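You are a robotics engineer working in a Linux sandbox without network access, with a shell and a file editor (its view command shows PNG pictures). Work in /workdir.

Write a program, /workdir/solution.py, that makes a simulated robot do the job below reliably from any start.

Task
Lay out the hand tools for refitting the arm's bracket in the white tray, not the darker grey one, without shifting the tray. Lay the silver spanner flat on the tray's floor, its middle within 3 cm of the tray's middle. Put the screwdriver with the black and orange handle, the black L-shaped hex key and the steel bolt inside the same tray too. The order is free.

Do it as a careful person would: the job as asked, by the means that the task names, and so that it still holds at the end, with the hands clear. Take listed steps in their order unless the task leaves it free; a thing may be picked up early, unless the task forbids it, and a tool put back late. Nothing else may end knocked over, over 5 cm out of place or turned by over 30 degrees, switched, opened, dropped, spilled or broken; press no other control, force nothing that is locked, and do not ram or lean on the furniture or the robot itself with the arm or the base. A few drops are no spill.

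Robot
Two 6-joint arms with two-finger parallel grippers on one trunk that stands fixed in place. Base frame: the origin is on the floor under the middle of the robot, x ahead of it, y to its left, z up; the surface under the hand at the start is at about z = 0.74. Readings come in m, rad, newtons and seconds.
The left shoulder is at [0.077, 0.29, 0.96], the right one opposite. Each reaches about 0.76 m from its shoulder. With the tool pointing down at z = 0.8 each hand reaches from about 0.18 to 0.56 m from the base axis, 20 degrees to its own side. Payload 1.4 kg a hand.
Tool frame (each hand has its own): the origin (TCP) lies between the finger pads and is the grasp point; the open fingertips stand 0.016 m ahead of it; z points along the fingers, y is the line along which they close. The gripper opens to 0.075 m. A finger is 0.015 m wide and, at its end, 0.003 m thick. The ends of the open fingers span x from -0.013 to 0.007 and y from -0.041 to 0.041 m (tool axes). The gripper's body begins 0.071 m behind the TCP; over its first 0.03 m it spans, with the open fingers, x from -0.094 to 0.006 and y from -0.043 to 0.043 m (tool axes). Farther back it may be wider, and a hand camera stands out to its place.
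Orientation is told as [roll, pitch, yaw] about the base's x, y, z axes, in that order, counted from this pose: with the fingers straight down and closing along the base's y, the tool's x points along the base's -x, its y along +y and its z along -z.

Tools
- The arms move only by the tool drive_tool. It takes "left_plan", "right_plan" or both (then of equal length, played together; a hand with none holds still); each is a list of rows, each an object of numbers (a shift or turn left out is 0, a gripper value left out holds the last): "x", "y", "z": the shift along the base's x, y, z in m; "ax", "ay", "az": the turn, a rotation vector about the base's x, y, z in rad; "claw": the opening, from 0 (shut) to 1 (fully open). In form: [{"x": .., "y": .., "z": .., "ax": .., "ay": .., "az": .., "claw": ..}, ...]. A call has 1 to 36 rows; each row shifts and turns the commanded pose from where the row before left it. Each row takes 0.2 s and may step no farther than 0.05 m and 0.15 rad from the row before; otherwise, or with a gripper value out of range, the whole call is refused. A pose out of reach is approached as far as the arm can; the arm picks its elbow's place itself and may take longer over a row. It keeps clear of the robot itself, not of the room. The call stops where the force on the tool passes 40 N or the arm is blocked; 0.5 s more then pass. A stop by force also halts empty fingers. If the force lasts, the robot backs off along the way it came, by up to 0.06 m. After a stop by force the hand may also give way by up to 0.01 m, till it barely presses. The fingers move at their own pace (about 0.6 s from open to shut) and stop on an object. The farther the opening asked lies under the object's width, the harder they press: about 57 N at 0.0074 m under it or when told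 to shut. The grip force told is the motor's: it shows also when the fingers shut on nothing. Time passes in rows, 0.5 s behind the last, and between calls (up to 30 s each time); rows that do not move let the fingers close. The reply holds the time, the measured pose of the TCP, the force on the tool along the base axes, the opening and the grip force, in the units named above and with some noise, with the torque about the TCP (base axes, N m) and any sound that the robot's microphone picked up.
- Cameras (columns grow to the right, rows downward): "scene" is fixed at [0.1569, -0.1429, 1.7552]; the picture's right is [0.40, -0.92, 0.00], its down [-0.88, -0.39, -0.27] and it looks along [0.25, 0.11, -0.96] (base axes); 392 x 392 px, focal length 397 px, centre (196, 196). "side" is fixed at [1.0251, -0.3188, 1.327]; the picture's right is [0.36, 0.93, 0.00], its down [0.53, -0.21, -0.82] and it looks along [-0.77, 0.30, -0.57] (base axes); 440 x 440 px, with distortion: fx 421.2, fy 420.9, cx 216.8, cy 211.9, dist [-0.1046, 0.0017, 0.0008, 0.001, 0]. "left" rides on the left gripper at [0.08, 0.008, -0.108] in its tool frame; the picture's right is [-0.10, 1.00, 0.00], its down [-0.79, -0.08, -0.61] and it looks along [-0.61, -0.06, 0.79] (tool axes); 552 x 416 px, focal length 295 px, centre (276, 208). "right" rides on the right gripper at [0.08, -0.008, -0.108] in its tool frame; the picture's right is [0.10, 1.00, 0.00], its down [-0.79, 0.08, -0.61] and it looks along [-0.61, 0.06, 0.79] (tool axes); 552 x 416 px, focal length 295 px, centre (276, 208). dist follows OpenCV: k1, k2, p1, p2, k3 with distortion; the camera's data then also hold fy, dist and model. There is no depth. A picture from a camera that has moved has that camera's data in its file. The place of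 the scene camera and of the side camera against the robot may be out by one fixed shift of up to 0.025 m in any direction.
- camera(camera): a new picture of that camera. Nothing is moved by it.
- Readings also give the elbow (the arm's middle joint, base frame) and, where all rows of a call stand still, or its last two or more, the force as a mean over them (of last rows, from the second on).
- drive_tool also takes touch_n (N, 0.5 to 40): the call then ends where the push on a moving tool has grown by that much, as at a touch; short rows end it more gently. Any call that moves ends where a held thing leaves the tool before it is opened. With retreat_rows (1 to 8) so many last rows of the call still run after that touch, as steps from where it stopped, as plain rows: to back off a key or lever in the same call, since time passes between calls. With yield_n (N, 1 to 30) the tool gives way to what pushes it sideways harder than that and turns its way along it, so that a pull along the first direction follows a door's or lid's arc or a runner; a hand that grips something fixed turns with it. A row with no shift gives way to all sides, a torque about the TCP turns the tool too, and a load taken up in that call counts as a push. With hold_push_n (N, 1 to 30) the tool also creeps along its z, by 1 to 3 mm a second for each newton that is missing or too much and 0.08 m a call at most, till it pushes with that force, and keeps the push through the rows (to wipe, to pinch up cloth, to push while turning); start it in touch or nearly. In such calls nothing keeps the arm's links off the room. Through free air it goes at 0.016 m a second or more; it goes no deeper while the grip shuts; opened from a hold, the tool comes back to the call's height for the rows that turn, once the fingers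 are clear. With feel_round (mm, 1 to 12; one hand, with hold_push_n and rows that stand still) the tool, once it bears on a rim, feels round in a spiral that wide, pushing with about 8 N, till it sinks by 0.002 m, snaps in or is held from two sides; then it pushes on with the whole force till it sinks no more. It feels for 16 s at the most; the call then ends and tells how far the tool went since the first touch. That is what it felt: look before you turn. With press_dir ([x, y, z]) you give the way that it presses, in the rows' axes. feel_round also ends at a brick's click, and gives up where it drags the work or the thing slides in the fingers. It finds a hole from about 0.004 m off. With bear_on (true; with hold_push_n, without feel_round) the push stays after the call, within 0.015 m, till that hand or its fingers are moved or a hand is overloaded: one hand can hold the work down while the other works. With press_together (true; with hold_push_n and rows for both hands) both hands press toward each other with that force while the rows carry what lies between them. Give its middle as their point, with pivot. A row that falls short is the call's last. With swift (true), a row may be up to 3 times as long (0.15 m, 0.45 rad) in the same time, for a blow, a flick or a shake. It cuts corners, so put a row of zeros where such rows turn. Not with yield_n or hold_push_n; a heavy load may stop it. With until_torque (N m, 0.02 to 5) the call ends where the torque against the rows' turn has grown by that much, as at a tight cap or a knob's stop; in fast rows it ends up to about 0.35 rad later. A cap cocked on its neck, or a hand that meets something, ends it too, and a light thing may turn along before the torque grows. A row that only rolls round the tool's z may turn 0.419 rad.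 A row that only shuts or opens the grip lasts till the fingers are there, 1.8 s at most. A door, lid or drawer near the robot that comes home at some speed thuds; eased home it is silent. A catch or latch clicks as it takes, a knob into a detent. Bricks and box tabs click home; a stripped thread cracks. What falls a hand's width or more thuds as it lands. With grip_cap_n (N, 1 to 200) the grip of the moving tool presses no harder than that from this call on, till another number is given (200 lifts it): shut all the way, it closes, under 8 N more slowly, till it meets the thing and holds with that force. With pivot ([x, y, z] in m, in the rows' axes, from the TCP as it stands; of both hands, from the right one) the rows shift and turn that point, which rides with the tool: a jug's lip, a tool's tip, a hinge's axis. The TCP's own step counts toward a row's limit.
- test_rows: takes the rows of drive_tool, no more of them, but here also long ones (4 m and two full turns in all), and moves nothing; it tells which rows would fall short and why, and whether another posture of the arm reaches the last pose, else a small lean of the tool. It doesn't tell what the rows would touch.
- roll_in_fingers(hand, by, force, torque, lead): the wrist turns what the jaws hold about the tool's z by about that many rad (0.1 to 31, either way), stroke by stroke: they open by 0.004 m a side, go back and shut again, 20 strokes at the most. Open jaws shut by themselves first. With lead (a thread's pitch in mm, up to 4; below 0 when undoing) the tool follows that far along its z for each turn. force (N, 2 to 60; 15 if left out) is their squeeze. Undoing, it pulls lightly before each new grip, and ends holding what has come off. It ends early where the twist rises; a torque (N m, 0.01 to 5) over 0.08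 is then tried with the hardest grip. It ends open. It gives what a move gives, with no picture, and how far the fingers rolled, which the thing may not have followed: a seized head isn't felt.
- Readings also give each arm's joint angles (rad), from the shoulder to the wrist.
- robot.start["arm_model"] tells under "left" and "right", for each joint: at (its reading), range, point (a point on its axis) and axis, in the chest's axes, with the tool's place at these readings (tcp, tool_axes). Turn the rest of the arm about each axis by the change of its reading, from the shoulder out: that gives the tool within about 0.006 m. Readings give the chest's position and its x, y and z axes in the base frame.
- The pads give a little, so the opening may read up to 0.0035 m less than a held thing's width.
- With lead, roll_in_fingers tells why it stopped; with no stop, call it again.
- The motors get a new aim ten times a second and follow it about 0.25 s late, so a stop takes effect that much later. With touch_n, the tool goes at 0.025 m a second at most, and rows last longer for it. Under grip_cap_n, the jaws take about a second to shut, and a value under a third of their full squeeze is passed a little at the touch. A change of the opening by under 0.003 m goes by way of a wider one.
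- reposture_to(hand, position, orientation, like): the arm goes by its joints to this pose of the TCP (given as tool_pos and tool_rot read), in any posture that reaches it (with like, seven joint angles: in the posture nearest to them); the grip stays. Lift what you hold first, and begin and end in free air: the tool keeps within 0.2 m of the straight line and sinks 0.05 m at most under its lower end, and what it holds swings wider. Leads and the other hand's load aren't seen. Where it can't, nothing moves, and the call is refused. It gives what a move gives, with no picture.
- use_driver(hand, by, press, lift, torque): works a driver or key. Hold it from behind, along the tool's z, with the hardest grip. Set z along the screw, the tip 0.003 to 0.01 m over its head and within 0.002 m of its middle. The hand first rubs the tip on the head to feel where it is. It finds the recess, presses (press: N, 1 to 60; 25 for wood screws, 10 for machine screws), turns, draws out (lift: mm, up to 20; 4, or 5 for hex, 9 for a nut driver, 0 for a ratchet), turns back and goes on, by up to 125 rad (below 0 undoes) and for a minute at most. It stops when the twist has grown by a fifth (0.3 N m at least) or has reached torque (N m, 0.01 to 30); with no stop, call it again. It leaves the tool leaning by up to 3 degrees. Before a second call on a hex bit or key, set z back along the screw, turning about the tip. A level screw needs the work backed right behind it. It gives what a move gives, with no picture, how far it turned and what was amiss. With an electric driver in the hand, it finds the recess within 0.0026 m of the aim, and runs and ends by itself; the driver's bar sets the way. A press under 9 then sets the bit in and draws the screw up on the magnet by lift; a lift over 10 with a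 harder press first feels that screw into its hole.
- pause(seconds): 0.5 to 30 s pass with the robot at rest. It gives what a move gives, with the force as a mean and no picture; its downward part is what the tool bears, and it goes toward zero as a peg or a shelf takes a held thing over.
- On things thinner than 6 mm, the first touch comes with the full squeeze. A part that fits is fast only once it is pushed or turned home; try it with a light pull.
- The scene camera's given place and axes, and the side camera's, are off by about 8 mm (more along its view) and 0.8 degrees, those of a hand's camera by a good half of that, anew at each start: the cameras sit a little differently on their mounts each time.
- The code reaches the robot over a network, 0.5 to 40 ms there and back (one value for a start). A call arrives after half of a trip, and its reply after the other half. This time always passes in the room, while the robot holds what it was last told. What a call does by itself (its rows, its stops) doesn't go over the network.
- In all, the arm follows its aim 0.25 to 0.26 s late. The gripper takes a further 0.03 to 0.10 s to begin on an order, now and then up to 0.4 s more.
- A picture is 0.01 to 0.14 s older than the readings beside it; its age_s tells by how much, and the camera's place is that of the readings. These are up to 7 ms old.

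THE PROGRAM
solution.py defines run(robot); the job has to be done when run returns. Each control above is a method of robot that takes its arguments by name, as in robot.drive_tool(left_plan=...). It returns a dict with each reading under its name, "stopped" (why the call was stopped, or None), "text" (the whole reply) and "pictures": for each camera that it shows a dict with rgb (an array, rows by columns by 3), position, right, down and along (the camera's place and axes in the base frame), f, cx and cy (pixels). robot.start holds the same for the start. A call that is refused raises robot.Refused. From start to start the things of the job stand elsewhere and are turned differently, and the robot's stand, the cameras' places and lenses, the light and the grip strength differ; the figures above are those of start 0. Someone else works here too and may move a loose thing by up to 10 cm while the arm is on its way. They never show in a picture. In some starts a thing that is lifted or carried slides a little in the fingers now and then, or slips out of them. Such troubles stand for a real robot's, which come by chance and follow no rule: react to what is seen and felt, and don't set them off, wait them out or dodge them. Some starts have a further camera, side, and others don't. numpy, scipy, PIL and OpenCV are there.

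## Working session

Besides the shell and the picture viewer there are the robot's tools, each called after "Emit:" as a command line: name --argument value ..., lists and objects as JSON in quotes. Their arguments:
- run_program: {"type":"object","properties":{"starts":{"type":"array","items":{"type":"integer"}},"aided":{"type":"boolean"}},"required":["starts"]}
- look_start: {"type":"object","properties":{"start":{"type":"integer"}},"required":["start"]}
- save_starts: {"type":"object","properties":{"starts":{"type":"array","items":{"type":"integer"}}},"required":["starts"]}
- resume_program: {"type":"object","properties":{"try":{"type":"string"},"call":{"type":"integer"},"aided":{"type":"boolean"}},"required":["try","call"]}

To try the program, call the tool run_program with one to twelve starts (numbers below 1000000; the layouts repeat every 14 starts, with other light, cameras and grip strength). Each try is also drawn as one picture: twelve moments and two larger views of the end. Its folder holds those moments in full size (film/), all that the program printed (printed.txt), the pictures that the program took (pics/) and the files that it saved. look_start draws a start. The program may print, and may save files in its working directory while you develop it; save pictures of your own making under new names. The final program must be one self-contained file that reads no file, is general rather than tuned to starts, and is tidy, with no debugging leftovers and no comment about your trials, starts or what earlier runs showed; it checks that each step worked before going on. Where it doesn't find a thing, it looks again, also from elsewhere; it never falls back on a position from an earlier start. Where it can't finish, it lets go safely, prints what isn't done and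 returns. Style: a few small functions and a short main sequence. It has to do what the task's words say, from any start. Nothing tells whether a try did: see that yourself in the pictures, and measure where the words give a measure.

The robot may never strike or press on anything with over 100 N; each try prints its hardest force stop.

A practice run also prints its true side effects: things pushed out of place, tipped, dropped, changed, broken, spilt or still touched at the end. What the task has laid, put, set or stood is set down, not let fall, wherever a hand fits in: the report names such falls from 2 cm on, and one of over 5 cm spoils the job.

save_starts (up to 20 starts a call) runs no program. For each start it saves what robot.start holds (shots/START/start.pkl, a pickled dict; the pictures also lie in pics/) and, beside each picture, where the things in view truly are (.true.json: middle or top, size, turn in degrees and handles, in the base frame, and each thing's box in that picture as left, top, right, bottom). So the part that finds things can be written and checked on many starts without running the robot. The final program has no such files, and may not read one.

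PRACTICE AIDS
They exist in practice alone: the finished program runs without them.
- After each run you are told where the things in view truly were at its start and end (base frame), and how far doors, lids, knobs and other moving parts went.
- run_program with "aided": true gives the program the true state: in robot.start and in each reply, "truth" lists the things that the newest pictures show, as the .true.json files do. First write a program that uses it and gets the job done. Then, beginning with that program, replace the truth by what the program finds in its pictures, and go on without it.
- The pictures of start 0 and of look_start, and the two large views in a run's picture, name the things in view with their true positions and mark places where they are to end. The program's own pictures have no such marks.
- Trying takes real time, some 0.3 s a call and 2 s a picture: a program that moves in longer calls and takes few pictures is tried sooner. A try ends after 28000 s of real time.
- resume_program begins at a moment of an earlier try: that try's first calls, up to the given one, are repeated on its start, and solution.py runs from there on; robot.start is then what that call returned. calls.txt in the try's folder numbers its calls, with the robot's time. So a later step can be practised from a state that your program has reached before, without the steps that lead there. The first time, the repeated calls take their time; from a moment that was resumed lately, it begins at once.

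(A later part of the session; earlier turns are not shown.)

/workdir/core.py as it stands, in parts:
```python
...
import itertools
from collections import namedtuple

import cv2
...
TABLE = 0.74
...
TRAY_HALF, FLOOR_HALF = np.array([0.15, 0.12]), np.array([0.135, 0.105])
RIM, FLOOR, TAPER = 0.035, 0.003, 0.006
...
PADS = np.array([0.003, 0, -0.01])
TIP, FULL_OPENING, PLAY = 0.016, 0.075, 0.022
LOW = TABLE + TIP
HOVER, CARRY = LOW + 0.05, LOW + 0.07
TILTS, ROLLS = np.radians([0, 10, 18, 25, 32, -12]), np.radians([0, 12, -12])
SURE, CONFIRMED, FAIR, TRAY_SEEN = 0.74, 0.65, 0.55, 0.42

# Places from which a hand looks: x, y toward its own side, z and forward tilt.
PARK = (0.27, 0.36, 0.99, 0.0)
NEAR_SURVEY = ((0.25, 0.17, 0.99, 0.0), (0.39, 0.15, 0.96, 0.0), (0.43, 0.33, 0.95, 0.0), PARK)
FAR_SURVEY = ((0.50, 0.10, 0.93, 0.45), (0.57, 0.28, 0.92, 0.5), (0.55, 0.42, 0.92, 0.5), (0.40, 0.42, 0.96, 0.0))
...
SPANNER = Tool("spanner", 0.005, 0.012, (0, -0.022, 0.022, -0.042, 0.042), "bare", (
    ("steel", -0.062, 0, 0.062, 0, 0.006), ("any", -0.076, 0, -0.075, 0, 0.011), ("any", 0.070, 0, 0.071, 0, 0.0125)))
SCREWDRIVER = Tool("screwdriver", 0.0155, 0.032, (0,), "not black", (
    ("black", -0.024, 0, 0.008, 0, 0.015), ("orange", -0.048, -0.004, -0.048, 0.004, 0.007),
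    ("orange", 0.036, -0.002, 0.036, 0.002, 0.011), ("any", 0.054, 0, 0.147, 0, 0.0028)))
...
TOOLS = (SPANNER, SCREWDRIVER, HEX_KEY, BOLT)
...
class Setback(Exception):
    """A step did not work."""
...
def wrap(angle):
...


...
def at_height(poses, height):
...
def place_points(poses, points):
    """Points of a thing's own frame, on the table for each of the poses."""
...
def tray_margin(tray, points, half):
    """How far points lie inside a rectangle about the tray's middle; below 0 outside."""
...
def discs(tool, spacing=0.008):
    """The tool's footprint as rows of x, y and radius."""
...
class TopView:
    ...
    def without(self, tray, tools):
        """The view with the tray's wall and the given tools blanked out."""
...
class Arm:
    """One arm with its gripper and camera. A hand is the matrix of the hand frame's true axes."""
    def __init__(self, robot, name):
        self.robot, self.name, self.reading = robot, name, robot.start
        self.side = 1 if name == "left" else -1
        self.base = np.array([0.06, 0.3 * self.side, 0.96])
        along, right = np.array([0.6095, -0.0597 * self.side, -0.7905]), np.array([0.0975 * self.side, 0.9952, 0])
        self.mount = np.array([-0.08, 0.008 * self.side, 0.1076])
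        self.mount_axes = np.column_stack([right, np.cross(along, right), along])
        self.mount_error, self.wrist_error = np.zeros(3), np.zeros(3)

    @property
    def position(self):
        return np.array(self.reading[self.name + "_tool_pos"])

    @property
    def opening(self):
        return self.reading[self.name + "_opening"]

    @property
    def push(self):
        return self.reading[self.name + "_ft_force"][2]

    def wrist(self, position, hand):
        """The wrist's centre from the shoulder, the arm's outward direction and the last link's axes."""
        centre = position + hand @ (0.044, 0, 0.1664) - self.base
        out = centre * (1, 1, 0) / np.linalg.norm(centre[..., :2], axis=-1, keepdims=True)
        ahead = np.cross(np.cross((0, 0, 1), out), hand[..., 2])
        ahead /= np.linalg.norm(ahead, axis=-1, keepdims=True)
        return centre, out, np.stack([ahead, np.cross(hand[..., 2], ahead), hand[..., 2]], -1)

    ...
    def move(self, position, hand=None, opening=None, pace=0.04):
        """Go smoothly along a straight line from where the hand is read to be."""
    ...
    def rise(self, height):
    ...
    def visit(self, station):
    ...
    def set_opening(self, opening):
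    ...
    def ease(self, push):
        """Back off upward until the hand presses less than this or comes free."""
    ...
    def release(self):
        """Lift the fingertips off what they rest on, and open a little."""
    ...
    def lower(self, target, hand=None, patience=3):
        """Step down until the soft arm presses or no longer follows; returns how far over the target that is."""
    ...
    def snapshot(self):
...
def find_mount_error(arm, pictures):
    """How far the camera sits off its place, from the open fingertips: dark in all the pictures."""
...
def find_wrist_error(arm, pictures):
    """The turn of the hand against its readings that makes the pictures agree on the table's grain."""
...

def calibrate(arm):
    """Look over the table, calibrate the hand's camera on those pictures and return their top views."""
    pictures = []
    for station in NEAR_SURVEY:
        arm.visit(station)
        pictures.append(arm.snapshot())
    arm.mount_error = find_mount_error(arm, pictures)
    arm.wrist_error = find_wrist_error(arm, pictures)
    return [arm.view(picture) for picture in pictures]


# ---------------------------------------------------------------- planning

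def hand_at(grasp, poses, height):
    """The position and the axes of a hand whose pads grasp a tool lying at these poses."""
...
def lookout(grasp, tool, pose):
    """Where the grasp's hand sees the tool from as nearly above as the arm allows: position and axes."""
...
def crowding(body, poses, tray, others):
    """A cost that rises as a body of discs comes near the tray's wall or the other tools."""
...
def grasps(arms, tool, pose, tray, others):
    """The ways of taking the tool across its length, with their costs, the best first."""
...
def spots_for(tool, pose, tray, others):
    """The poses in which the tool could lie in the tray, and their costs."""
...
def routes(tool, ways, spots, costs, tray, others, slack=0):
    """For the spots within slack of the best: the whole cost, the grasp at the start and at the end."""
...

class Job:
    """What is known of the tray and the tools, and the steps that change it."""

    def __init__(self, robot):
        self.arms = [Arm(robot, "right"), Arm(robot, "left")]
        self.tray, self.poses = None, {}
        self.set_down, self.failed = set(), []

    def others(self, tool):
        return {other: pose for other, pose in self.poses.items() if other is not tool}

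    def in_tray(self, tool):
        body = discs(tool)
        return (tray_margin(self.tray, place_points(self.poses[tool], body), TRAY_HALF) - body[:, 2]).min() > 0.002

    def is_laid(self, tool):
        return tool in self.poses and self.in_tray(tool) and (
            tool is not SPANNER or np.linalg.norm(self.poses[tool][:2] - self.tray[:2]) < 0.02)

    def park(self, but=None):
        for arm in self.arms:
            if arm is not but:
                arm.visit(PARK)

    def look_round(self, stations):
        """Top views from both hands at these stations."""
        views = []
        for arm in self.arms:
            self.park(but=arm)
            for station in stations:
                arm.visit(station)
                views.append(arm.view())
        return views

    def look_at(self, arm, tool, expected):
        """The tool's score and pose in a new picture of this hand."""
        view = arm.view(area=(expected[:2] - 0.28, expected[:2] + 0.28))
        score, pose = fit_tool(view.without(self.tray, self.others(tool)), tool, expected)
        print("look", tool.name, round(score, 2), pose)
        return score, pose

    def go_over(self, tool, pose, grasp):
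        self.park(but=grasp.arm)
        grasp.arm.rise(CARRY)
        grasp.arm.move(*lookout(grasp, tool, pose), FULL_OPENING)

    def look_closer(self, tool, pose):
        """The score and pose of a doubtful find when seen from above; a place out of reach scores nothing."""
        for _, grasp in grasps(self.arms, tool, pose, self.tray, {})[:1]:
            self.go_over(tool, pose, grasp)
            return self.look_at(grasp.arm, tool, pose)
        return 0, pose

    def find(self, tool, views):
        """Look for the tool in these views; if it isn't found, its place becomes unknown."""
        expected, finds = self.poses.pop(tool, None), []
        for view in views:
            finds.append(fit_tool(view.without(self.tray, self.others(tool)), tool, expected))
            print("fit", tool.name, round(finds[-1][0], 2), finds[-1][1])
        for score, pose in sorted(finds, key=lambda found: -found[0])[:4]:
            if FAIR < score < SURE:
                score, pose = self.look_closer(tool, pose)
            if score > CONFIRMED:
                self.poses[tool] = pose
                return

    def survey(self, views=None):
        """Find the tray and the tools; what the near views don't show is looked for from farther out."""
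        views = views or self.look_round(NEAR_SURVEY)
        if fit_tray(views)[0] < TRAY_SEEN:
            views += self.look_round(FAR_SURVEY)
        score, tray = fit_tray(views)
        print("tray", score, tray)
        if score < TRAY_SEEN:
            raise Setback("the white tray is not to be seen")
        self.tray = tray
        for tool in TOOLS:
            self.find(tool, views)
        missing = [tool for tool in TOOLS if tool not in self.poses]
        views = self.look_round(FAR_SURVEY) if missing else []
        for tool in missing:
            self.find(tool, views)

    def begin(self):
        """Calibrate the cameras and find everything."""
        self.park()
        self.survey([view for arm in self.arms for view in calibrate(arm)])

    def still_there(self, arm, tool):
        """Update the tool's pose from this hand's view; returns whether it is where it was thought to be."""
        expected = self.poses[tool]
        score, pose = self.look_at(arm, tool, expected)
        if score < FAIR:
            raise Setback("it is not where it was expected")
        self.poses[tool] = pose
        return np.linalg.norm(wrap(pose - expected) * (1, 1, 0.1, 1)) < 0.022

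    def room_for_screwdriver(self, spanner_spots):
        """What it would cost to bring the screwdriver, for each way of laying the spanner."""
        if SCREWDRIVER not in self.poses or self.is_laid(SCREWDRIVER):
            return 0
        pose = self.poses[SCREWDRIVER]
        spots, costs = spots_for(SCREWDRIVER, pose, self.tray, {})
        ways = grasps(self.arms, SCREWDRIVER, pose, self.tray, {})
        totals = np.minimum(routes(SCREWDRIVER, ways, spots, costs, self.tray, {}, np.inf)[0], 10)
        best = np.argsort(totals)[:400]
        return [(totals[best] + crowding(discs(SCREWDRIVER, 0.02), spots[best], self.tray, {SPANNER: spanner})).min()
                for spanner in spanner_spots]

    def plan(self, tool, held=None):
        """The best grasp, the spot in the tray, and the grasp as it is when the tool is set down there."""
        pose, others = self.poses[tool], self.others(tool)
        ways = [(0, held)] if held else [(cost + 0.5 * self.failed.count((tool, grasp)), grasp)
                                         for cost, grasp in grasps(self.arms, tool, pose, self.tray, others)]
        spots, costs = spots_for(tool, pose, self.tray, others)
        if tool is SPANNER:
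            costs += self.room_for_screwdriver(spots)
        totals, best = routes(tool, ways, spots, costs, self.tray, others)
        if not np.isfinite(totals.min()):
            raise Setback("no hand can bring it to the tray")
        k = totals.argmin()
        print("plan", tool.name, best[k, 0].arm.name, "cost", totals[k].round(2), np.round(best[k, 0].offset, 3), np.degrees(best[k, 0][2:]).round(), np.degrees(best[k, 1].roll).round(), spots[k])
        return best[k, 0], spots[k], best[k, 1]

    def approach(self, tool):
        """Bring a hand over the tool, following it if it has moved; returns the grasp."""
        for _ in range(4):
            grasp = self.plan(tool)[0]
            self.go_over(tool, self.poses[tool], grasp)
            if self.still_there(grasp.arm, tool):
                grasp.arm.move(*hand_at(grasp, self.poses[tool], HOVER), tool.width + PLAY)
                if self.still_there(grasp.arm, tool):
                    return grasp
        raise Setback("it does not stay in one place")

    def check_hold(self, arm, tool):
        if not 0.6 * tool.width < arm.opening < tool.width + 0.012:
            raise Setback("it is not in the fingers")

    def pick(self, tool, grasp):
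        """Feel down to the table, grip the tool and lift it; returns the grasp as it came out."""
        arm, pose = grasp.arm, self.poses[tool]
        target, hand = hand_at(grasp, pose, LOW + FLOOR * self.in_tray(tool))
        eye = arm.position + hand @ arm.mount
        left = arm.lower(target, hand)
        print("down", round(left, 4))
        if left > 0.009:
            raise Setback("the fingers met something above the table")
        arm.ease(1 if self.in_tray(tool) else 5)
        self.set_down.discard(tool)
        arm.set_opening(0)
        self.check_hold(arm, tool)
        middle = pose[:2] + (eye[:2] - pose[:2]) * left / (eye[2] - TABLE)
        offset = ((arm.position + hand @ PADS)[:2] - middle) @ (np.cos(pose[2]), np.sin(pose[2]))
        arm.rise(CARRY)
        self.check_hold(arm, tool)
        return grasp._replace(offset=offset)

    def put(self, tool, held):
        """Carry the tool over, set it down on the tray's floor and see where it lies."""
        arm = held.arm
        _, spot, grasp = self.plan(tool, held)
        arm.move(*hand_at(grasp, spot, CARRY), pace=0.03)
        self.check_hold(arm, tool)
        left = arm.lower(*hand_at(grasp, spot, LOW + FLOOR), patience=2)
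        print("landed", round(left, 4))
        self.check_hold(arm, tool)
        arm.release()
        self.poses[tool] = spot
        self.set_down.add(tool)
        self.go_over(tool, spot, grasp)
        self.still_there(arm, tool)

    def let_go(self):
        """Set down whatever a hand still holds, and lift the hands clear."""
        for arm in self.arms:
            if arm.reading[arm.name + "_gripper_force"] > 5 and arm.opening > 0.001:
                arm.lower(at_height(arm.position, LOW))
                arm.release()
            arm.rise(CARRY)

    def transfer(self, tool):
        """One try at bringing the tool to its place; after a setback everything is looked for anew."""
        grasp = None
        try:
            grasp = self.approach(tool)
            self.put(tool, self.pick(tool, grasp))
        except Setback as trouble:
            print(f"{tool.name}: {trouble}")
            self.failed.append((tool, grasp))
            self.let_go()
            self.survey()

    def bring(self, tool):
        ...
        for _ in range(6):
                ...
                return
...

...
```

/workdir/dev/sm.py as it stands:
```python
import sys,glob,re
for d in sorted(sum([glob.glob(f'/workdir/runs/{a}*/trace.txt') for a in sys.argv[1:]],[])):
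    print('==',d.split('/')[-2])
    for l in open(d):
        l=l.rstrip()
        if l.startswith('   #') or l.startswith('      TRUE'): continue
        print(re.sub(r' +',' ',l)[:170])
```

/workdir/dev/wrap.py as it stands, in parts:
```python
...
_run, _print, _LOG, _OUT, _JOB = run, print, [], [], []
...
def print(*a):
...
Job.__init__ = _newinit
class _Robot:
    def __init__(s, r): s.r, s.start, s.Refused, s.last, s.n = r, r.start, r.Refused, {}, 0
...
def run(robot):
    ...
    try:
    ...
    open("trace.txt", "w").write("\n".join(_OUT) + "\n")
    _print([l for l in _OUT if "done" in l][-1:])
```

```bash
cd /workdir && python3 - <<'E'
import re
s=open('core.py').read()
def rep(a,b,cnt=1):
    global s
    assert s.count(a)==cnt,(s.count(a),a)
    s=s.replace(a,b)
rep('from collections import namedtuple\n','from collections import Counter, namedtuple\nfrom contextlib import suppress\n')
rep('''        self.mount_error, self.wrist_error = np.zeros(3), np.zeros(3)
''','''        self.mount_error, self.wrist_error, self.calibrated = np.zeros(3), np.zeros(3), False
''')
a=s.index('def calibrate(arm):'); b=s.index('# ---------------------------------------------------------------- planning')
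s=s[:a]+'''def look_round(arm, stations):
    """Top views from these stations; a hand's first round also calibrates its camera."""
    pictures = []
    for station in stations:
        arm.visit(station)
        pictures.append(arm.snapshot())
    if not arm.calibrated:
        arm.mount_error = find_mount_error(arm, pictures)
        arm.wrist_error, arm.calibrated = find_wrist_error(arm, pictures), True
    return [arm.view(picture) for picture in pictures]


'''+s[b:]
a=s.index('class Job:')
s=s[:a]+'''class Job:
    """What is known of the tray and the tools, and the steps that change it."""

    def __init__(self, robot):
        self.arms = [Arm(robot, "right"), Arm(robot, "left")]
        self.tray, self.poses, self.set_down = None, {}, set()
        self.tries, self.tried_grasps = Counter(), []

    def others(self, tool):
        return {other: pose for other, pose in self.poses.items() if other is not tool}

    def in_tray(self, tool):
        body = discs(tool)
        return (tray_margin(self.tray, place_points(self.poses[tool], body), TRAY_HALF) - body[:, 2]).min() > 0.002

    def is_laid(self, tool):
        """Whether the tool has been set down by a hand and is seen in its place."""
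        return tool in self.set_down and tool in self.poses and self.in_tray(tool) and (
            tool is not SPANNER or np.linalg.norm(self.poses[tool][:2] - self.tray[:2]) < 0.02)

    def make_way_for(self, arm):
        for other in self.arms:
            if other is not arm:
                other.visit(PARK)

    def views_from(self, stations):
        views = []
        for arm in self.arms:
            self.make_way_for(arm)
            views += look_round(arm, stations)
        return views

    def go_over(self, tool, pose, grasp):
        self.make_way_for(grasp.arm)
        grasp.arm.rise(CARRY)
        grasp.arm.move(*lookout(grasp, tool, pose), FULL_OPENING)

    def look_at(self, arm, tool, expected):
        """The tool's score and pose in a new picture of this hand."""
        view = arm.view(area=(expected[:2] - 0.28, expected[:2] + 0.28))
        return fit_tool(view.without(self.tray, self.others(tool)), tool, expected)

    def look_closer(self, tool, pose):
        """The score and pose of a doubtful find when seen from above; a place out of reach scores nothing."""
        ways = grasps(self.arms, tool, pose, self.tray, {})
        if not ways:
            return 0, pose
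        grasp = ways[0][1]
        self.go_over(tool, pose, grasp)
        return self.look_at(grasp.arm, tool, pose)

    def find(self, tool, views):
        """Look for the tool in these views; if it isn't found, its place becomes unknown."""
        expected = self.poses.pop(tool, None)
        finds = [fit_tool(view.without(self.tray, self.others(tool)), tool, expected) for view in views]
        for score, pose in sorted(finds, key=lambda found: -found[0])[:4]:
            if FAIR < score < SURE:
                score, pose = self.look_closer(tool, pose)
            if score > CONFIRMED:
                self.poses[tool] = pose
                return

    def survey(self):
        """Find the tray and the tools; what the near views don't show is looked for from farther out."""
        views = self.views_from(NEAR_SURVEY)
        score, tray = fit_tray(views)
        if score < TRAY_SEEN:
            score, tray = fit_tray(views + self.views_from(FAR_SURVEY))
        if score < TRAY_SEEN:
            raise Setback("the white tray is not to be seen")
        self.tray = tray
        for tool in TOOLS:
            self.find(tool, views)
        missing = [tool for tool in TOOLS if tool not in self.poses]
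        views = self.views_from(FAR_SURVEY) if missing else []
        for tool in missing:
            self.find(tool, views)

    def still_there(self, arm, tool):
        """Update the tool's pose from this hand's view; returns whether it is where it was thought to be."""
        expected = self.poses[tool]
        score, pose = self.look_at(arm, tool, expected)
        if score < FAIR:
            raise Setback(f"the {tool.name} is not where it was expected")
        self.poses[tool] = pose
        return np.linalg.norm(wrap(pose - expected) * (1, 1, 0.1, 1)) < 0.022

    def room_for_screwdriver(self, spanner_spots):
        """What it would cost to bring the screwdriver, for each way of laying the spanner."""
        if SCREWDRIVER not in self.poses or self.is_laid(SCREWDRIVER):
            return 0
        pose = self.poses[SCREWDRIVER]
        spots, costs = spots_for(SCREWDRIVER, pose, self.tray, {})
        ways = grasps(self.arms, SCREWDRIVER, pose, self.tray, {})
        totals = np.minimum(routes(SCREWDRIVER, ways, spots, costs, self.tray, {}, np.inf)[0], 10)
        best, body = np.argsort(totals)[:400], discs(SCREWDRIVER, 0.02)
        return [(totals[best] + crowding(body, spots[best], self.tray, {SPANNER: spot})).min() for spot in spanner_spots]

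    def plan(self, tool, held=None):
        """The best grasp, the spot in the tray, and the grasp as it is when the tool is set down there."""
        pose, others = self.poses[tool], self.others(tool)
        ways = [(0, held)] if held else [(cost + 0.5 * self.tried_grasps.count((tool, grasp)), grasp)
                                         for cost, grasp in grasps(self.arms, tool, pose, self.tray, others)]
        spots, costs = spots_for(tool, pose, self.tray, others)
        if tool is SPANNER:
            costs += self.room_for_screwdriver(spots)
        totals, best = routes(tool, ways, spots, costs, self.tray, others)
        if not np.isfinite(totals.min()):
            raise Setback(f"no hand can bring the {tool.name} to the tray")
        k = totals.argmin()
        return best[k, 0], spots[k], best[k, 1]

    def approach(self, tool):
        """Bring a hand over the tool, following it if it has moved; returns the grasp."""
        for _ in range(4):
            grasp = self.plan(tool)[0]
            self.tried_grasps.append((tool, grasp))
            self.go_over(tool, self.poses[tool], grasp)
            if self.still_there(grasp.arm, tool):
                grasp.arm.move(*hand_at(grasp, self.poses[tool], HOVER), tool.width + PLAY)
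                if self.still_there(grasp.arm, tool):
                    return grasp
            self.tried_grasps.pop()
        raise Setback(f"the {tool.name} does not stay in one place")

    def pick(self, tool, grasp):
        """Feel down to the table, grip the tool and lift it; returns the grasp as it came out."""
        arm, pose = grasp.arm, self.poses[tool]
        target, hand = hand_at(grasp, pose, LOW + FLOOR * self.in_tray(tool))
        eye = arm.position + hand @ arm.mount
        left = arm.lower(target, hand)
        if left > 0.009:
            raise Setback(f"the fingers met something over the {tool.name}")
        arm.ease(1 if self.in_tray(tool) else 5)
        self.set_down.discard(tool)
        arm.set_opening(0)
        check_hold(arm, tool)
        middle = pose[:2] + (eye[:2] - pose[:2]) * left / (eye[2] - TABLE)
        offset = ((arm.position + hand @ PADS)[:2] - middle) @ (np.cos(pose[2]), np.sin(pose[2]))
        arm.rise(CARRY)
        check_hold(arm, tool)
        return grasp._replace(offset=offset)

    def put(self, tool, held):
        """Carry the tool over, set it down on the tray's floor and see where it lies."""
        arm = held.arm
        _, spot, grasp = self.plan(tool, held)
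        arm.move(*hand_at(grasp, spot, CARRY), pace=0.03)
        check_hold(arm, tool)
        arm.lower(*hand_at(grasp, spot, LOW + FLOOR), patience=2)
        check_hold(arm, tool)
        arm.release()
        self.poses[tool] = spot
        self.set_down.add(tool)
        self.go_over(tool, spot, grasp)
        self.still_there(arm, tool)
        if not self.is_laid(tool):
            raise Setback(f"the {tool.name} did not come to lie in its place")

    def work_round(self):
        """Survey the table and bring the tools that are not yet in place; returns whether there were any to try."""
        self.survey()
        waiting = [tool for tool in TOOLS if not self.is_laid(tool) and self.tries[tool] < MOST_TRIES]
        for tool in waiting:
            self.tries[tool] += 1
            if tool in self.poses:
                self.put(tool, self.pick(tool, self.approach(tool)))
        return bool(waiting)

    def withdraw(self):
        """Set down whatever a hand still holds, and take the hands out of the way."""
        for arm in self.arms:
            with suppress(Setback):
                if arm.is_holding:
                    with suppress(Setback):
                        arm.lower(at_height(arm.position, LOW))
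                    arm.release()
                arm.visit(PARK)


def run(robot):
    job = Job(robot)
    for _ in range(MOST_ROUNDS):
        try:
            if not job.work_round():
                break
        except Setback as trouble:
            print(f"Looking again: {trouble}.")
            job.withdraw()
    job.withdraw()
    undone = [tool.name for tool in TOOLS if not job.is_laid(tool)]
    print(f"Not done: {', '.join(undone)}." if undone else "All done: the four tools lie in the white tray.")
'''
rep('''class Job:
''','''def check_hold(arm, tool):
    if not 0.6 * tool.width < arm.opening < tool.width + 0.012:
        raise Setback(f"the {tool.name} is not in the fingers")


class Job:
''')
rep('''    def wrist(self, position, hand):''','''    @property
    def is_holding(self):
        return self.reading[self.name + "_gripper_force"] > 5 and self.opening > 0.001

    def wrist(self, position, hand):''')
rep('SURE, CONFIRMED, FAIR, TRAY_SEEN = 0.74, 0.65, 0.55, 0.42\n','SURE, CONFIRMED, FAIR, TRAY_SEEN = 0.74, 0.65, 0.55, 0.42\nMOST_TRIES, MOST_ROUNDS = 7, 20\n')
open('core.py','w').write(s)

w=open('dev/wrap.py').read()
w=w.replace('class _Robot:','''_fit_tool, _fit_tray, _plan, _lower, _find, _survey = fit_tool, fit_tray, Job.plan, Arm.lower, Job.find, Job.survey
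_FITS = []
def fit_tool(view, tool, expected=None):
    r = _fit_tool(view, tool, expected)
    if view.seen.shape[0] < 600: print("look", tool.name, round(float(r[0]), 2), r[1])
    else: _FITS.append(r)
    return r
def fit_tray(views):
    r = _fit_tray(views); print("tray", round(float(r[0]), 2), r[1]); return r
def _newfind(self, tool, views):
    _FITS.clear(); _find(self, tool, views); p = self.poses.get(tool)
    print("find", tool.name, " ".join("%.2f%s" % (s, "*" if p is not None and np.linalg.norm((q - p)[:2]) < .03 else "") for s, q in _FITS), p)
def _newplan(self, tool, held=None):
    g, spot, e = r = _plan(self, tool, held)
    print("plan" if held is None else "held", tool.name, g.arm.name, np.round(g.offset, 3), np.degrees(g[2:]).round(), np.degrees(e.roll).round(), spot); return r
def _newlower(self, *a, **k):
    r = _lower(self, *a, **k); print("landed" if k else "down", round(r, 4)); return r
Job.find, Job.plan, Arm.lower = _newfind, _newplan, _newlower
class _Robot:''')
w=w.replace('_print([l for l in _OUT if "done" in l][-1:])','_print([l for l in _OUT if "done" in l or l.startswith("Looking")])')
open('dev/wrap.py','w').write(w)
E
cat core.py dev/wrap.py > solution.py && python3 -c "import solution"
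```

```text
(no output)
```

Emit:
run_program --starts '[0,2,3,4,5,6,8,9,10,12]' --aided true

```text
start 0: the program ran to its end; ended at 386 s after 320 calls; force stops 0; side effects: none; picture: runs/014_start0/film.png
truly, at the start (base frame, m): spanner middle [0.459, -0.34, 0.744], turned 0.0 degrees; white tray top [0.495, 0.017, 0.743], turned 90.0 degrees; cross screwdriver middle [0.377, 0.291, 0.755], turned -22.0 degrees; white tray middle [0.495, 0.017, 0.757], turned 90.0 degrees; hex key middle [0.268, -0.066, 0.742], turned 162.0 degrees; bolt middle [0.303, 0.147, 0.749], turned 44.0 degrees; red wooden block middle [0.53, 0.27, 0.76], turned -110.0 degrees; yellow wooden block middle [0.63, 0.24, 0.76], turned -76.0 degrees; blue wooden block middle [0.58, 0.35, 0.76], turned -93.0 degrees; green wooden block middle [0.52, 0.45, 0.76], turned -59.0 degrees
truly, at the end (base frame, m): spanner middle [0.496, 0.025, 0.748], turned 82.0 degrees; white tray top [0.494, 0.017, 0.743], turned 90.0 degrees; cross screwdriver middle [0.442, 0.02, 0.759], turned -90.0 degrees; white tray middle [0.494, 0.017, 0.757], turned 90.0 degrees; hex key middle [0.563, 0.03, 0.746], turned -101.0 degrees; bolt middle [0.532, -0.08, 0.753], turned 19.0 degrees; green wooden block middle [0.52, 0.45, 0.76], turned -59.0 degrees; red wooden block middle [0.53, 0.27, 0.76], turned -110.0 degrees; small cup middle [0.539, -0.488, 0.78], turned -110.0 degrees; blue wooden block middle [0.58, 0.35, 0.76], turned -93.0 degrees; yellow corn tub middle [0.53, 0.57, 0.768], turned -60.0 degrees; yellow wooden block middle [0.63, 0.24, 0.76], turned -76.0 degrees
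truly, parts that move: microphone mute button slides from 0 (shut) to 2 (open) mm: -0 at the start, -0 to -0 on the way, -0 at the end; yellow pole clamp slides from -547 (shut) to 514 (open) mm: -0 at the start, -0 to -0 on the way, -0 at the end
['Looking again: the right arm was stopped: stopped in row 1 (right hand): the held thing left the tool; the commanded pose is now the measured one.', 'Looking again: the spanner is not where it was expected.', 'All done: the four tools lie in the white tray.']

start 2: the program ran to its end; ended at 1616 s after 1354 calls; force stops 0; side effects: microphone was pushed out of place; spare tray was pushed out of place; picture: runs/014_start2/film.png
truly, at the start (base frame, m): spanner middle [0.467, -0.272, 0.744], turned 0.0 degrees; white tray top [0.546, 0.026, 0.743], turned 82.0 degrees; cross screwdriver middle [0.401, 0.341, 0.755], turned -156.0 degrees; white tray middle [0.546, 0.026, 0.757], turned 82.0 degrees; hex key middle [0.323, -0.087, 0.742], turned -66.0 degrees; bolt middle [0.284, 0.225, 0.749], turned 71.0 degrees; red wooden block middle [0.58, 0.32, 0.76], turned -110.0 degrees
truly, at the end (base frame, m): spanner middle [0.654, -0.104, 0.748], turned 48.0 degrees; white tray top [0.66, -0.117, 0.743], turned 57.0 degrees; cross screwdriver middle [0.592, -0.061, 0.752], turned -122.0 degrees; white tray middle [0.66, -0.117, 0.757], turned 57.0 degrees; hex key middle [0.629, -0.18, 0.746], turned -11.0 degrees; bolt middle [0.538, -0.07, 0.768], turned -29.0 degrees; red wooden block middle [0.58, 0.32, 0.76], turned -110.0 degrees; small cup middle [0.589, -0.438, 0.78], turned -110.0 degrees; yellow pole clamp middle [0.209, -0.5, 0.618], slid to -0.0 (shut -0.547, open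 0.514); green wooden block middle [0.57, 0.5, 0.76], turned -59.0 degrees; blue wooden block middle [0.63, 0.4, 0.76], turned -93.0 degrees
truly, parts that move: yellow pole clamp slides from -547 (shut) to 514 (open) mm: -0 at the start, -0 to -0 on the way, -0 at the end
['Looking again: the bolt is not where it was expected.', 'Looking again: the bolt is not in the fingers.', 'Looking again: the bolt is not in the fingers.', 'Looking again: the white tray is not to be seen.', 'Looking again: the white tray is not to be seen.', 'Looking again: the white tray is not to be seen.', 'Looking again: the white tray is not to be seen.', 'Looking again: the white tray is not to be seen.', 'Looking again: the white tray is not to be seen.', 'Looking again: the white tray is not to be seen.', 'Looking again: the white tray is not to be seen.', 'Looking again: the white tray is not to be seen.', 'Looking again: the white tray is not to be seen.', 'Looking again: the white tray is not to be seen.', 'Looking again: the white tray is not to be seen.', 'Looking again: the white tray is not to be seen.', 'Looking again: the white tray is not to be seen.', 'Looking again: the white tray is not to be seen.', 'Looking again: the white tray is not to be seen.', 'Not done: screwdriver, bolt.']

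start 3: the program ran to its end; ended at 320 s after 273 calls; force stops 0; side effects: none; picture: runs/014_start3/film.png
truly, at the start (base frame, m): spanner middle [0.535, -0.213, 0.744], turned 0.0 degrees; white tray top [0.535, -0.021, 0.743], turned -85.0 degrees; cross screwdriver middle [0.359, 0.309, 0.755], turned -177.0 degrees; white tray middle [0.535, -0.021, 0.757], turned -85.0 degrees; hex key middle [0.289, -0.135, 0.742], turned 160.0 degrees; bolt middle [0.41, 0.211, 0.749], turned 47.0 degrees; red wooden block middle [0.58, 0.32, 0.76], turned -110.0 degrees; small cup middle [0.589, -0.438, 0.78], turned -110.0 degrees; yellow pole clamp middle [0.21, -0.5, 0.618], slid to -0.0 (shut -0.547, open 0.514)
truly, at the end (base frame, m): spanner middle [0.535, -0.025, 0.748], turned 81.0 degrees; white tray top [0.533, -0.02, 0.743], turned -86.0 degrees; cross screwdriver middle [0.482, -0.01, 0.759], turned -99.0 degrees; white tray middle [0.533, -0.02, 0.757], turned -86.0 degrees; hex key middle [0.514, -0.089, 0.746], turned -100.0 degrees; bolt middle [0.456, 0.061, 0.753], turned 78.0 degrees; red wooden block middle [0.58, 0.32, 0.76], turned -110.0 degrees; small cup middle [0.589, -0.438, 0.78], turned -110.0 degrees; green wooden block middle [0.57, 0.5, 0.76], turned -59.0 degrees; blue wooden block middle [0.63, 0.4, 0.76], turned -93.0 degrees
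truly, parts that move: yellow pole clamp slides from -547 (shut) to 514 (open) mm: -0 at the start, -0 to -0 on the way, -0 at the end
['Looking again: the left arm was stopped: stopped in row 2 (left hand): the held thing left the tool; the commanded pose is now the measured one.', 'All done: the four tools lie in the white tray.']

start 4: the program ran to its end; ended at 305 s after 228 calls; force stops 0; side effects: none; picture: runs/014_start4/film.png
truly, at the start (base frame, m): spanner middle [0.614, -0.445, 0.744], turned 0.0 degrees; white tray top [0.592, -0.059, 0.743], turned -85.0 degrees; cross screwdriver middle [0.439, 0.166, 0.755], turned -21.0 degrees; white tray middle [0.592, -0.059, 0.757], turned -85.0 degrees; hex key middle [0.367, -0.222, 0.742], turned -52.0 degrees; bolt middle [0.329, -0.001, 0.749], turned 46.0 degrees; yellow pole clamp middle [0.259, -0.6, 0.618], slid to -0.0 (shut -0.547, open 0.514); clamp thumb screw middle [0.25, -0.63, 0.617], turned to 0.0 degrees (shut 0.0, open 180.0)
truly, at the end (base frame, m): spanner middle [0.595, -0.051, 0.748], turned 81.0 degrees; white tray top [0.591, -0.06, 0.743], turned -85.0 degrees; cross screwdriver middle [0.535, -0.064, 0.759], turned -90.0 degrees; white tray middle [0.591, -0.06, 0.757], turned -85.0 degrees; hex key middle [0.623, -0.146, 0.746], turned 10.0 degrees; bolt middle [0.634, -0.106, 0.753], turned 59.0 degrees; green wooden block middle [0.62, 0.4, 0.76], turned -59.0 degrees; yellow pole clamp middle [0.259, -0.6, 0.618], slid to -0.0 (shut -0.547, open 0.514); red wooden block middle [0.63, 0.22, 0.76], turned -110.0 degrees
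truly, parts that move: yellow pole clamp slides from -547 (shut) to 514 (open) mm: -0 at the start, -0 to -0 on the way, -0 at the end; clamp thumb screw turns from 0 (shut) to 180 (open) degrees: 0 at the start, 0 to 0 on the way, 0 at the end
['All done: the four tools lie in the white tray.']

start 5: the program ran to its end; ended at 306 s after 225 calls; force stops 0; side effects: none; picture: runs/014_start5/film.png
truly, at the start (base frame, m): spanner middle [0.414, -0.432, 0.744], turned 0.0 degrees; white tray top [0.473, -0.056, 0.743], turned -103.0 degrees; cross screwdriver middle [0.273, 0.235, 0.755], turned 63.0 degrees; white tray middle [0.473, -0.056, 0.757], turned -103.0 degrees; hex key middle [0.351, -0.29, 0.742], turned -18.0 degrees; bolt middle [0.256, -0.068, 0.749], turned -141.0 degrees; red wooden block middle [0.53, 0.22, 0.76], turned -110.0 degrees; yellow wooden block middle [0.63, 0.19, 0.76], turned -76.0 degrees
truly, at the end (base frame, m): spanner middle [0.468, -0.057, 0.748], turned -78.0 degrees; white tray top [0.471, -0.056, 0.743], turned -103.0 degrees; cross screwdriver middle [0.418, -0.04, 0.759], turned 88.0 degrees; white tray middle [0.471, -0.056, 0.757], turned -103.0 degrees; hex key middle [0.526, -0.006, 0.746], turned -79.0 degrees; bolt middle [0.55, 0.018, 0.753], turned -81.0 degrees; green wooden block middle [0.52, 0.4, 0.76], turned -59.0 degrees; red wooden block middle [0.53, 0.22, 0.76], turned -110.0 degrees; yellow corn tub middle [0.53, 0.52, 0.768], turned -60.0 degrees; small cup middle [0.539, -0.538, 0.78], turned -110.0 degrees; blue wooden block middle [0.58, 0.3, 0.76], turned -93.0 degrees
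truly, parts that move: yellow pole clamp slides from -547 (shut) to 514 (open) mm: -0 at the start, -0 to -0 on the way, -0 at the end
['All done: the four tools lie in the white tray.']

start 6: the program ran to its end; ended at 278 s after 235 calls; force stops 0; side effects: none; picture: runs/014_start6/film.png
truly, at the start (base frame, m): spanner middle [0.423, -0.389, 0.744], turned 0.0 degrees; white tray top [0.55, -0.08, 0.743], turned -90.0 degrees; cross screwdriver middle [0.443, 0.157, 0.755], turned -36.0 degrees; white tray middle [0.55, -0.08, 0.757], turned -90.0 degrees; hex key middle [0.356, -0.18, 0.742], turned 136.0 degrees; bolt middle [0.295, 0.118, 0.749], turned 77.0 degrees; red wooden block middle [0.58, 0.22, 0.76], turned -110.0 degrees
truly, at the end (base frame, m): spanner middle [0.543, -0.084, 0.748], turned 90.0 degrees; white tray top [0.548, -0.08, 0.743], turned -90.0 degrees; cross screwdriver middle [0.489, -0.077, 0.759], turned -91.0 degrees; white tray middle [0.548, -0.08, 0.757], turned -90.0 degrees; hex key middle [0.604, -0.146, 0.746], turned -91.0 degrees; bolt middle [0.598, -0.052, 0.753], turned 59.0 degrees; green wooden block middle [0.57, 0.4, 0.76], turned -59.0 degrees; red wooden block middle [0.58, 0.22, 0.76], turned -110.0 degrees; small cup middle [0.589, -0.538, 0.78], turned -110.0 degrees; blue wooden block middle [0.63, 0.3, 0.76], turned -93.0 degrees
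truly, parts that move: microphone mute button slides from 0 (shut) to 2 (open) mm: -0 at the start, -0 to -0 on the way, -0 at the end
['All done: the four tools lie in the white tray.']

start 8: the program ran to its end; ended at 294 s after 223 calls; force stops 0; side effects: none; picture: runs/014_start8/film.png
truly, at the start (base frame, m): spanner middle [0.453, -0.251, 0.744], turned 0.0 degrees; white tray top [0.528, -0.019, 0.743], turned -83.0 degrees; cross screwdriver middle [0.388, 0.21, 0.755], turned 0.0 degrees; white tray middle [0.528, -0.019, 0.757], turned -83.0 degrees; hex key middle [0.31, -0.203, 0.742], turned 58.0 degrees; bolt middle [0.31, -0.063, 0.749], turned -143.0 degrees; yellow pole clamp middle [0.209, -0.55, 0.618], slid to -0.0 (shut -0.547, open 0.514); clamp thumb screw middle [0.2, -0.58, 0.617], turned to 0.0 degrees (shut 0.0, open 180.0); small cup middle [0.589, -0.488, 0.78], turned -110.0 degrees; red wooden block middle [0.58, 0.27, 0.76], turned -110.0 degrees
truly, at the end (base frame, m): spanner middle [0.525, -0.022, 0.748], turned -79.0 degrees; white tray top [0.528, -0.019, 0.743], turned -82.0 degrees; cross screwdriver middle [0.477, -0.024, 0.759], turned -79.0 degrees; white tray middle [0.528, -0.019, 0.757], turned -82.0 degrees; hex key middle [0.572, -0.088, 0.746], turned 40.0 degrees; bolt middle [0.559, 0.056, 0.753], turned -101.0 degrees; green wooden block middle [0.57, 0.45, 0.76], turned -59.0 degrees; red wooden block middle [0.58, 0.27, 0.76], turned -110.0 degrees; small cup middle [0.589, -0.488, 0.78], turned -110.0 degrees; blue wooden block middle [0.63, 0.35, 0.76], turned -93.0 degrees
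truly, parts that move: yellow pole clamp slides from -547 (shut) to 514 (open) mm: -0 at the start, -0 to -0 on the way, -0 at the end; clamp thumb screw turns from 0 (shut) to 180 (open) degrees: 0 at the start, 0 to 0 on the way, 0 at the end; microphone mute button slides from 0 (shut) to 2 (open) mm: -0 at the start, -0 to -0 on the way, -0 at the end
['All done: the four tools lie in the white tray.']

start 9: the program did not end by itself; ended at 50 s after 28 calls; force stops 0; side effects: none; picture: runs/014_start9/film.png
truly, at the start (base frame, m): spanner middle [0.425, -0.259, 0.744], turned 0.0 degrees; white tray top [0.51, -0.046, 0.743], turned -102.0 degrees; cross screwdriver middle [0.434, 0.281, 0.755], turned 138.0 degrees; white tray middle [0.51, -0.046, 0.757], turned -102.0 degrees; hex key middle [0.291, -0.075, 0.742], turned 167.0 degrees; bolt middle [0.357, 0.159, 0.749], turned -170.0 degrees; yellow pole clamp middle [0.209, -0.55, 0.618], slid to -0.0 (shut -0.547, open 0.514); red wooden block middle [0.58, 0.27, 0.76], turned -110.0 degrees; small cup middle [0.589, -0.488, 0.78], turned -110.0 degrees; blue wooden block middle [0.63, 0.35, 0.76], turned -93.0 degrees; yellow wooden block middle [0.68, 0.24, 0.76], turned -76.0 degrees
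truly, at the end (base frame, m): spanner middle [0.425, -0.259, 0.744], turned 0.0 degrees; white tray top [0.51, -0.046, 0.743], turned -102.0 degrees; cross screwdriver middle [0.434, 0.281, 0.755], turned 138.0 degrees; white tray middle [0.51, -0.046, 0.757], turned -102.0 degrees; hex key middle [0.291, -0.075, 0.742], turned 167.0 degrees; bolt middle [0.357, 0.159, 0.749], turned -170.0 degrees; green wooden block middle [0.57, 0.45, 0.76], turned -59.0 degrees; red wooden block middle [0.58, 0.27, 0.76], turned -110.0 degrees; blue wooden block middle [0.63, 0.35, 0.76], turned -93.0 degrees; yellow corn tub middle [0.58, 0.57, 0.768], turned -60.0 degrees
truly, parts that move: yellow pole clamp slides from -547 (shut) to 514 (open) mm: -0 at the start, -0 to -0 on the way, -0 at the end

start 10: the program ran to its end; ended at 279 s after 234 calls; force stops 0; side effects: none; picture: runs/014_start10/film.png
truly, at the start (base frame, m): spanner middle [0.513, -0.327, 0.744], turned 0.0 degrees; white tray top [0.55, -0.03, 0.743], turned -90.0 degrees; cross screwdriver middle [0.453, 0.338, 0.755], turned 94.0 degrees; white tray middle [0.55, -0.03, 0.757], turned -90.0 degrees; hex key middle [0.279, -0.237, 0.742], turned 136.0 degrees; bolt middle [0.383, 0.008, 0.749], turned 151.0 degrees; red wooden block middle [0.58, 0.27, 0.76], turned -110.0 degrees; yellow pole clamp middle [0.209, -0.55, 0.618], slid to -0.0 (shut -0.547, open 0.514); clamp thumb screw middle [0.2, -0.58, 0.617], turned to 0.0 degrees (shut 0.0, open 180.0); small cup middle [0.589, -0.488, 0.78], turned -110.0 degrees; yellow wooden block middle [0.68, 0.24, 0.76], turned -76.0 degrees; blue wooden block middle [0.63, 0.35, 0.76], turned -93.0 degrees
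truly, at the end (base frame, m): spanner middle [0.545, -0.032, 0.748], turned 81.0 degrees; white tray top [0.55, -0.03, 0.743], turned -90.0 degrees; cross screwdriver middle [0.488, -0.025, 0.759], turned -99.0 degrees; white tray middle [0.55, -0.03, 0.757], turned -90.0 degrees; hex key middle [0.591, -0.1, 0.746], turned -90.0 degrees; bolt middle [0.496, -0.117, 0.753], turned 89.0 degrees; green wooden block middle [0.57, 0.45, 0.76], turned -59.0 degrees; red wooden block middle [0.58, 0.27, 0.76], turned -110.0 degrees; small cup middle [0.589, -0.488, 0.78], turned -110.0 degrees; blue wooden block middle [0.63, 0.35, 0.76], turned -93.0 degrees; yellow corn tub middle [0.58, 0.57, 0.768], turned -60.0 degrees
truly, parts that move: yellow pole clamp slides from -547 (shut) to 514 (open) mm: -0 at the start, -0 to -0 on the way, -0 at the end; clamp thumb screw turns from 0 (shut) to 180 (open) degrees: 0 at the start, 0 to 0 on the way, 0 at the end; microphone mute button slides from 0 (shut) to 2 (open) mm: -0 at the start, -0 to -0 on the way, -0 at the end
['All done: the four tools lie in the white tray.']

start 12: the program ran to its end; ended at 769 s after 503 calls; force stops 0; side effects: none; picture: runs/014_start12/film.png
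truly, at the start (base frame, m): spanner middle [0.402, -0.256, 0.744], turned 0.0 degrees; white tray top [0.569, 0.005, 0.743], turned 90.0 degrees; cross screwdriver middle [0.434, 0.283, 0.755], turned -63.0 degrees; white tray middle [0.569, 0.005, 0.757], turned 90.0 degrees; hex key middle [0.357, -0.045, 0.742], turned -12.0 degrees; bolt middle [0.32, 0.196, 0.749], turned -25.0 degrees; red wooden block middle [0.58, 0.32, 0.76], turned -110.0 degrees; yellow wooden block middle [0.68, 0.29, 0.76], turned -76.0 degrees; blue wooden block middle [0.63, 0.4, 0.76], turned -93.0 degrees; green wooden block middle [0.57, 0.5, 0.76], turned -59.0 degrees
truly, at the end (base frame, m): spanner middle [0.593, 0.028, 0.748], turned 85.0 degrees; white tray top [0.568, 0.005, 0.743], turned 90.0 degrees; cross screwdriver middle [0.498, 0.008, 0.759], turned -100.0 degrees; white tray middle [0.568, 0.005, 0.757], turned 90.0 degrees; hex key middle [0.586, -0.062, 0.746], turned 20.0 degrees; bolt middle [0.556, 0.079, 0.753], turned 79.0 degrees; red wooden block middle [0.58, 0.32, 0.76], turned -110.0 degrees; small cup middle [0.589, -0.438, 0.78], turned -110.0 degrees; green wooden block middle [0.57, 0.5, 0.76], turned -59.0 degrees; yellow pole clamp middle [0.21, -0.5, 0.618], slid to -0.0 (shut -0.547, open 0.514); blue wooden block middle [0.63, 0.4, 0.76], turned -93.0 degrees
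truly, parts that move: yellow pole clamp slides from -547 (shut) to 514 (open) mm: -0 at the start, -0 to -0 on the way, -0 at the end
['Looking again: the spanner is not in the fingers.', 'Looking again: the spanner is not in the fingers.', 'Looking again: the spanner is not in the fingers.', 'Looking again: the spanner is not in the fingers.', 'Looking again: no hand can bring the spanner to the tray.', 'Looking again: no hand can bring the spanner to the tray.', 'Not done: spanner.']
```

```bash
cd /workdir; ls runs/014_start9; cat runs/014_start9/printed.txt | tail; tail -5 runs/014_start9/calls.txt; free -m; python3 dev/sm.py 014_start2 | head -60
```

```text
calls.txt
film
film.png
pics
printed.txt
solution.py
24 29.3 s drive_tool
25 29.3 s camera
26 48.8 s drive_tool
27 49.7 s drive_tool
28 49.8 s camera
               total        used        free      shared  buff/cache   available
Mem:            3984         348        3602          13         258        3636
Swap:              0           0           0
== 014_start2
tray 0.67 [0.545 0.027 1.4327 1. ]
find spanner 0.75* 0.62* 0.87* 0.87* 0.63* 0.45 0.31 0.31 [ 0.4656 -0.2754 -0.01 1. ]
look screwdriver 0.87 [ 0.4524 0.3684 -2.6927 1. ]
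find screwdriver 0.23 0.26 0.25 0.06 0.20 0.72* 0.68* 0.72* [ 0.4524 0.3684 -2.6927 1. ]
find hex key 0.90* 0.36 0.40 0.91* 0.92* 0.84* 0.41 0.46 [ 0.3096 -0.1121 -1.1519 1. ]
find bolt 0.41 0.35 0.34 0.42 0.92* 0.56 0.46 0.96* [0.2845 0.234 1.2819 1. ]
plan spanner right 0 [ 0. 25. 0.] -12.0 [0.545 0.027 1.2217 1. ]
look spanner 0.97 [ 0.4671 -0.2719 0.01 1. ]
look spanner 0.81 [ 0.4701 -0.2709 0.01 1. ]
down 0.0023
held spanner right 0.002 [ 0. 25. 0.] -12.0 [0.545 0.027 1.2217 1. ]
landed 0.0083
look spanner 0.74 [0.5535 0.04 1.2717 1. ]
plan screwdriver left 0 [180. 0. 0.] 0.0 [ 0.5024 0.0834 -1.7453 1. ]
look screwdriver 0.86 [ 0.4519 0.3684 -2.7027 1. ]
look screwdriver 0.79 [ 0.4489 0.3699 -2.6927 1. ]
down -0.0008
held screwdriver left -0.001 [180. 0. 0.] 0.0 [ 0.5024 0.0834 -1.7453 1. ]
landed 0.0047
look screwdriver 0.91 [ 0.5014 0.0869 -1.7553 1. ]
plan hex key right 0 [ 0. 25. 0.] 0.0 [ 0.5722 -0.0676 0.1745 1. ]
look hex key 0.93 [ 0.3081 -0.0919 -1.1572 1. ]
look hex key 1.0 [ 0.3061 -0.0924 -1.1672 1. ]
down 0.0011
held hex key right 0.001 [ 0. 25. 0.] 0.0 [ 0.5722 -0.0676 0.1745 1. ]
landed 0.0059
look hex key 0.95 [ 0.5827 -0.0636 0.1745 1. ]
plan bolt left 0 [0. 0. 0.] -12.0 [0.5125 0.0113 1.3963 1. ]
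look bolt 0.94 [0.2875 0.226 1.2619 1. ]
look bolt 0.9 [0.2875 0.229 1.2419 1. ]
down 0.0014
held bolt left 0.001 [0. 0. 0.] -12.0 [0.5125 0.0113 1.3963 1. ]
landed 0.0565
look bolt 0.46 [ 0.5225 -0.0102 1.4563 1. ]
Looking again: the bolt is not where it was expected.
tray 0.33 [ 0.645 -0.037 1.3033 1. ]
tray 0.42 [ 0.651 -0.039 1.3033 1. ]
find spanner 0.65 0.67 0.79* 0.68 0.77 0.72 0.67 0.66 [ 0.6566 -0.0289 1.0772 1. ]
look screwdriver -0.22 [ 0.4964 0.0819 -2.0253 1. ]
find screwdriver 0.58 -0.17 0.60 0.21 0.05 -0.10 -0.02 0.35 None
find hex key 0.80* 0.86* 0.18 0.66 0.60 0.57 0.69* 0.65* [ 0.6638 -0.1277 0.0147 1. ]
look bolt 0.76 [0.5305 0.0443 1.3563 1. ]
find bolt 0.60 0.60 0.59 0.45* 0.70* 0.50* 0.41 0.39 [0.5305 0.0443 1.3563 1. ]
find screwdriver 0.63 0.22 0.24 0.06 0.70 0.33 0.39 0.44 None
plan bolt right 0 [ 0. 25. -12.] -12.0 [ 0.5852 -0.0521 1.2217 1. ]
look bolt 0.69 [0.5355 0.0433 1.2063 1. ]
look bolt 0.8 [0.5355 0.0473 1.2263 1. ]
down 0.0088
Looking again: the bolt is not in the fingers.
down 0.0105
tray 0.34 [ 0.637 -0.037 1.2614 1. ]
tray 0.43 [ 0.643 -0.022 1.2233 1. ]
find spanner 0.71* 0.74* 0.93* 0.60* 0.71 0.61 0.64* 0.56 [ 0.6336 -0.0229 1.0672 1. ]
find screwdriver 0.21 0.28 0.36 0.31 0.27 0.31 0.35 0.39 None
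find hex key 0.08* 0.88* 0.70* 0.60 0.60 0.88* 0.60* 0.85* [ 0.629 -0.1183 0. 1. ]
find bolt 0.60* 0.67* 0.61* 0.68 0.71* 0.75* 0.82* 0.79* [0.5275 0.0403 1.0563 1. ]
find screwdriver 0.31 0.26 0.23 0.06 0.44 0.28 0.40 0.30 None
plan bolt right 0 [ 0. 32. 0.] 0.0 [ 0.573 -0.0392 1.0472 1. ]
look bolt 0.85 [0.525 0.0378 1.0963 1. ]
```

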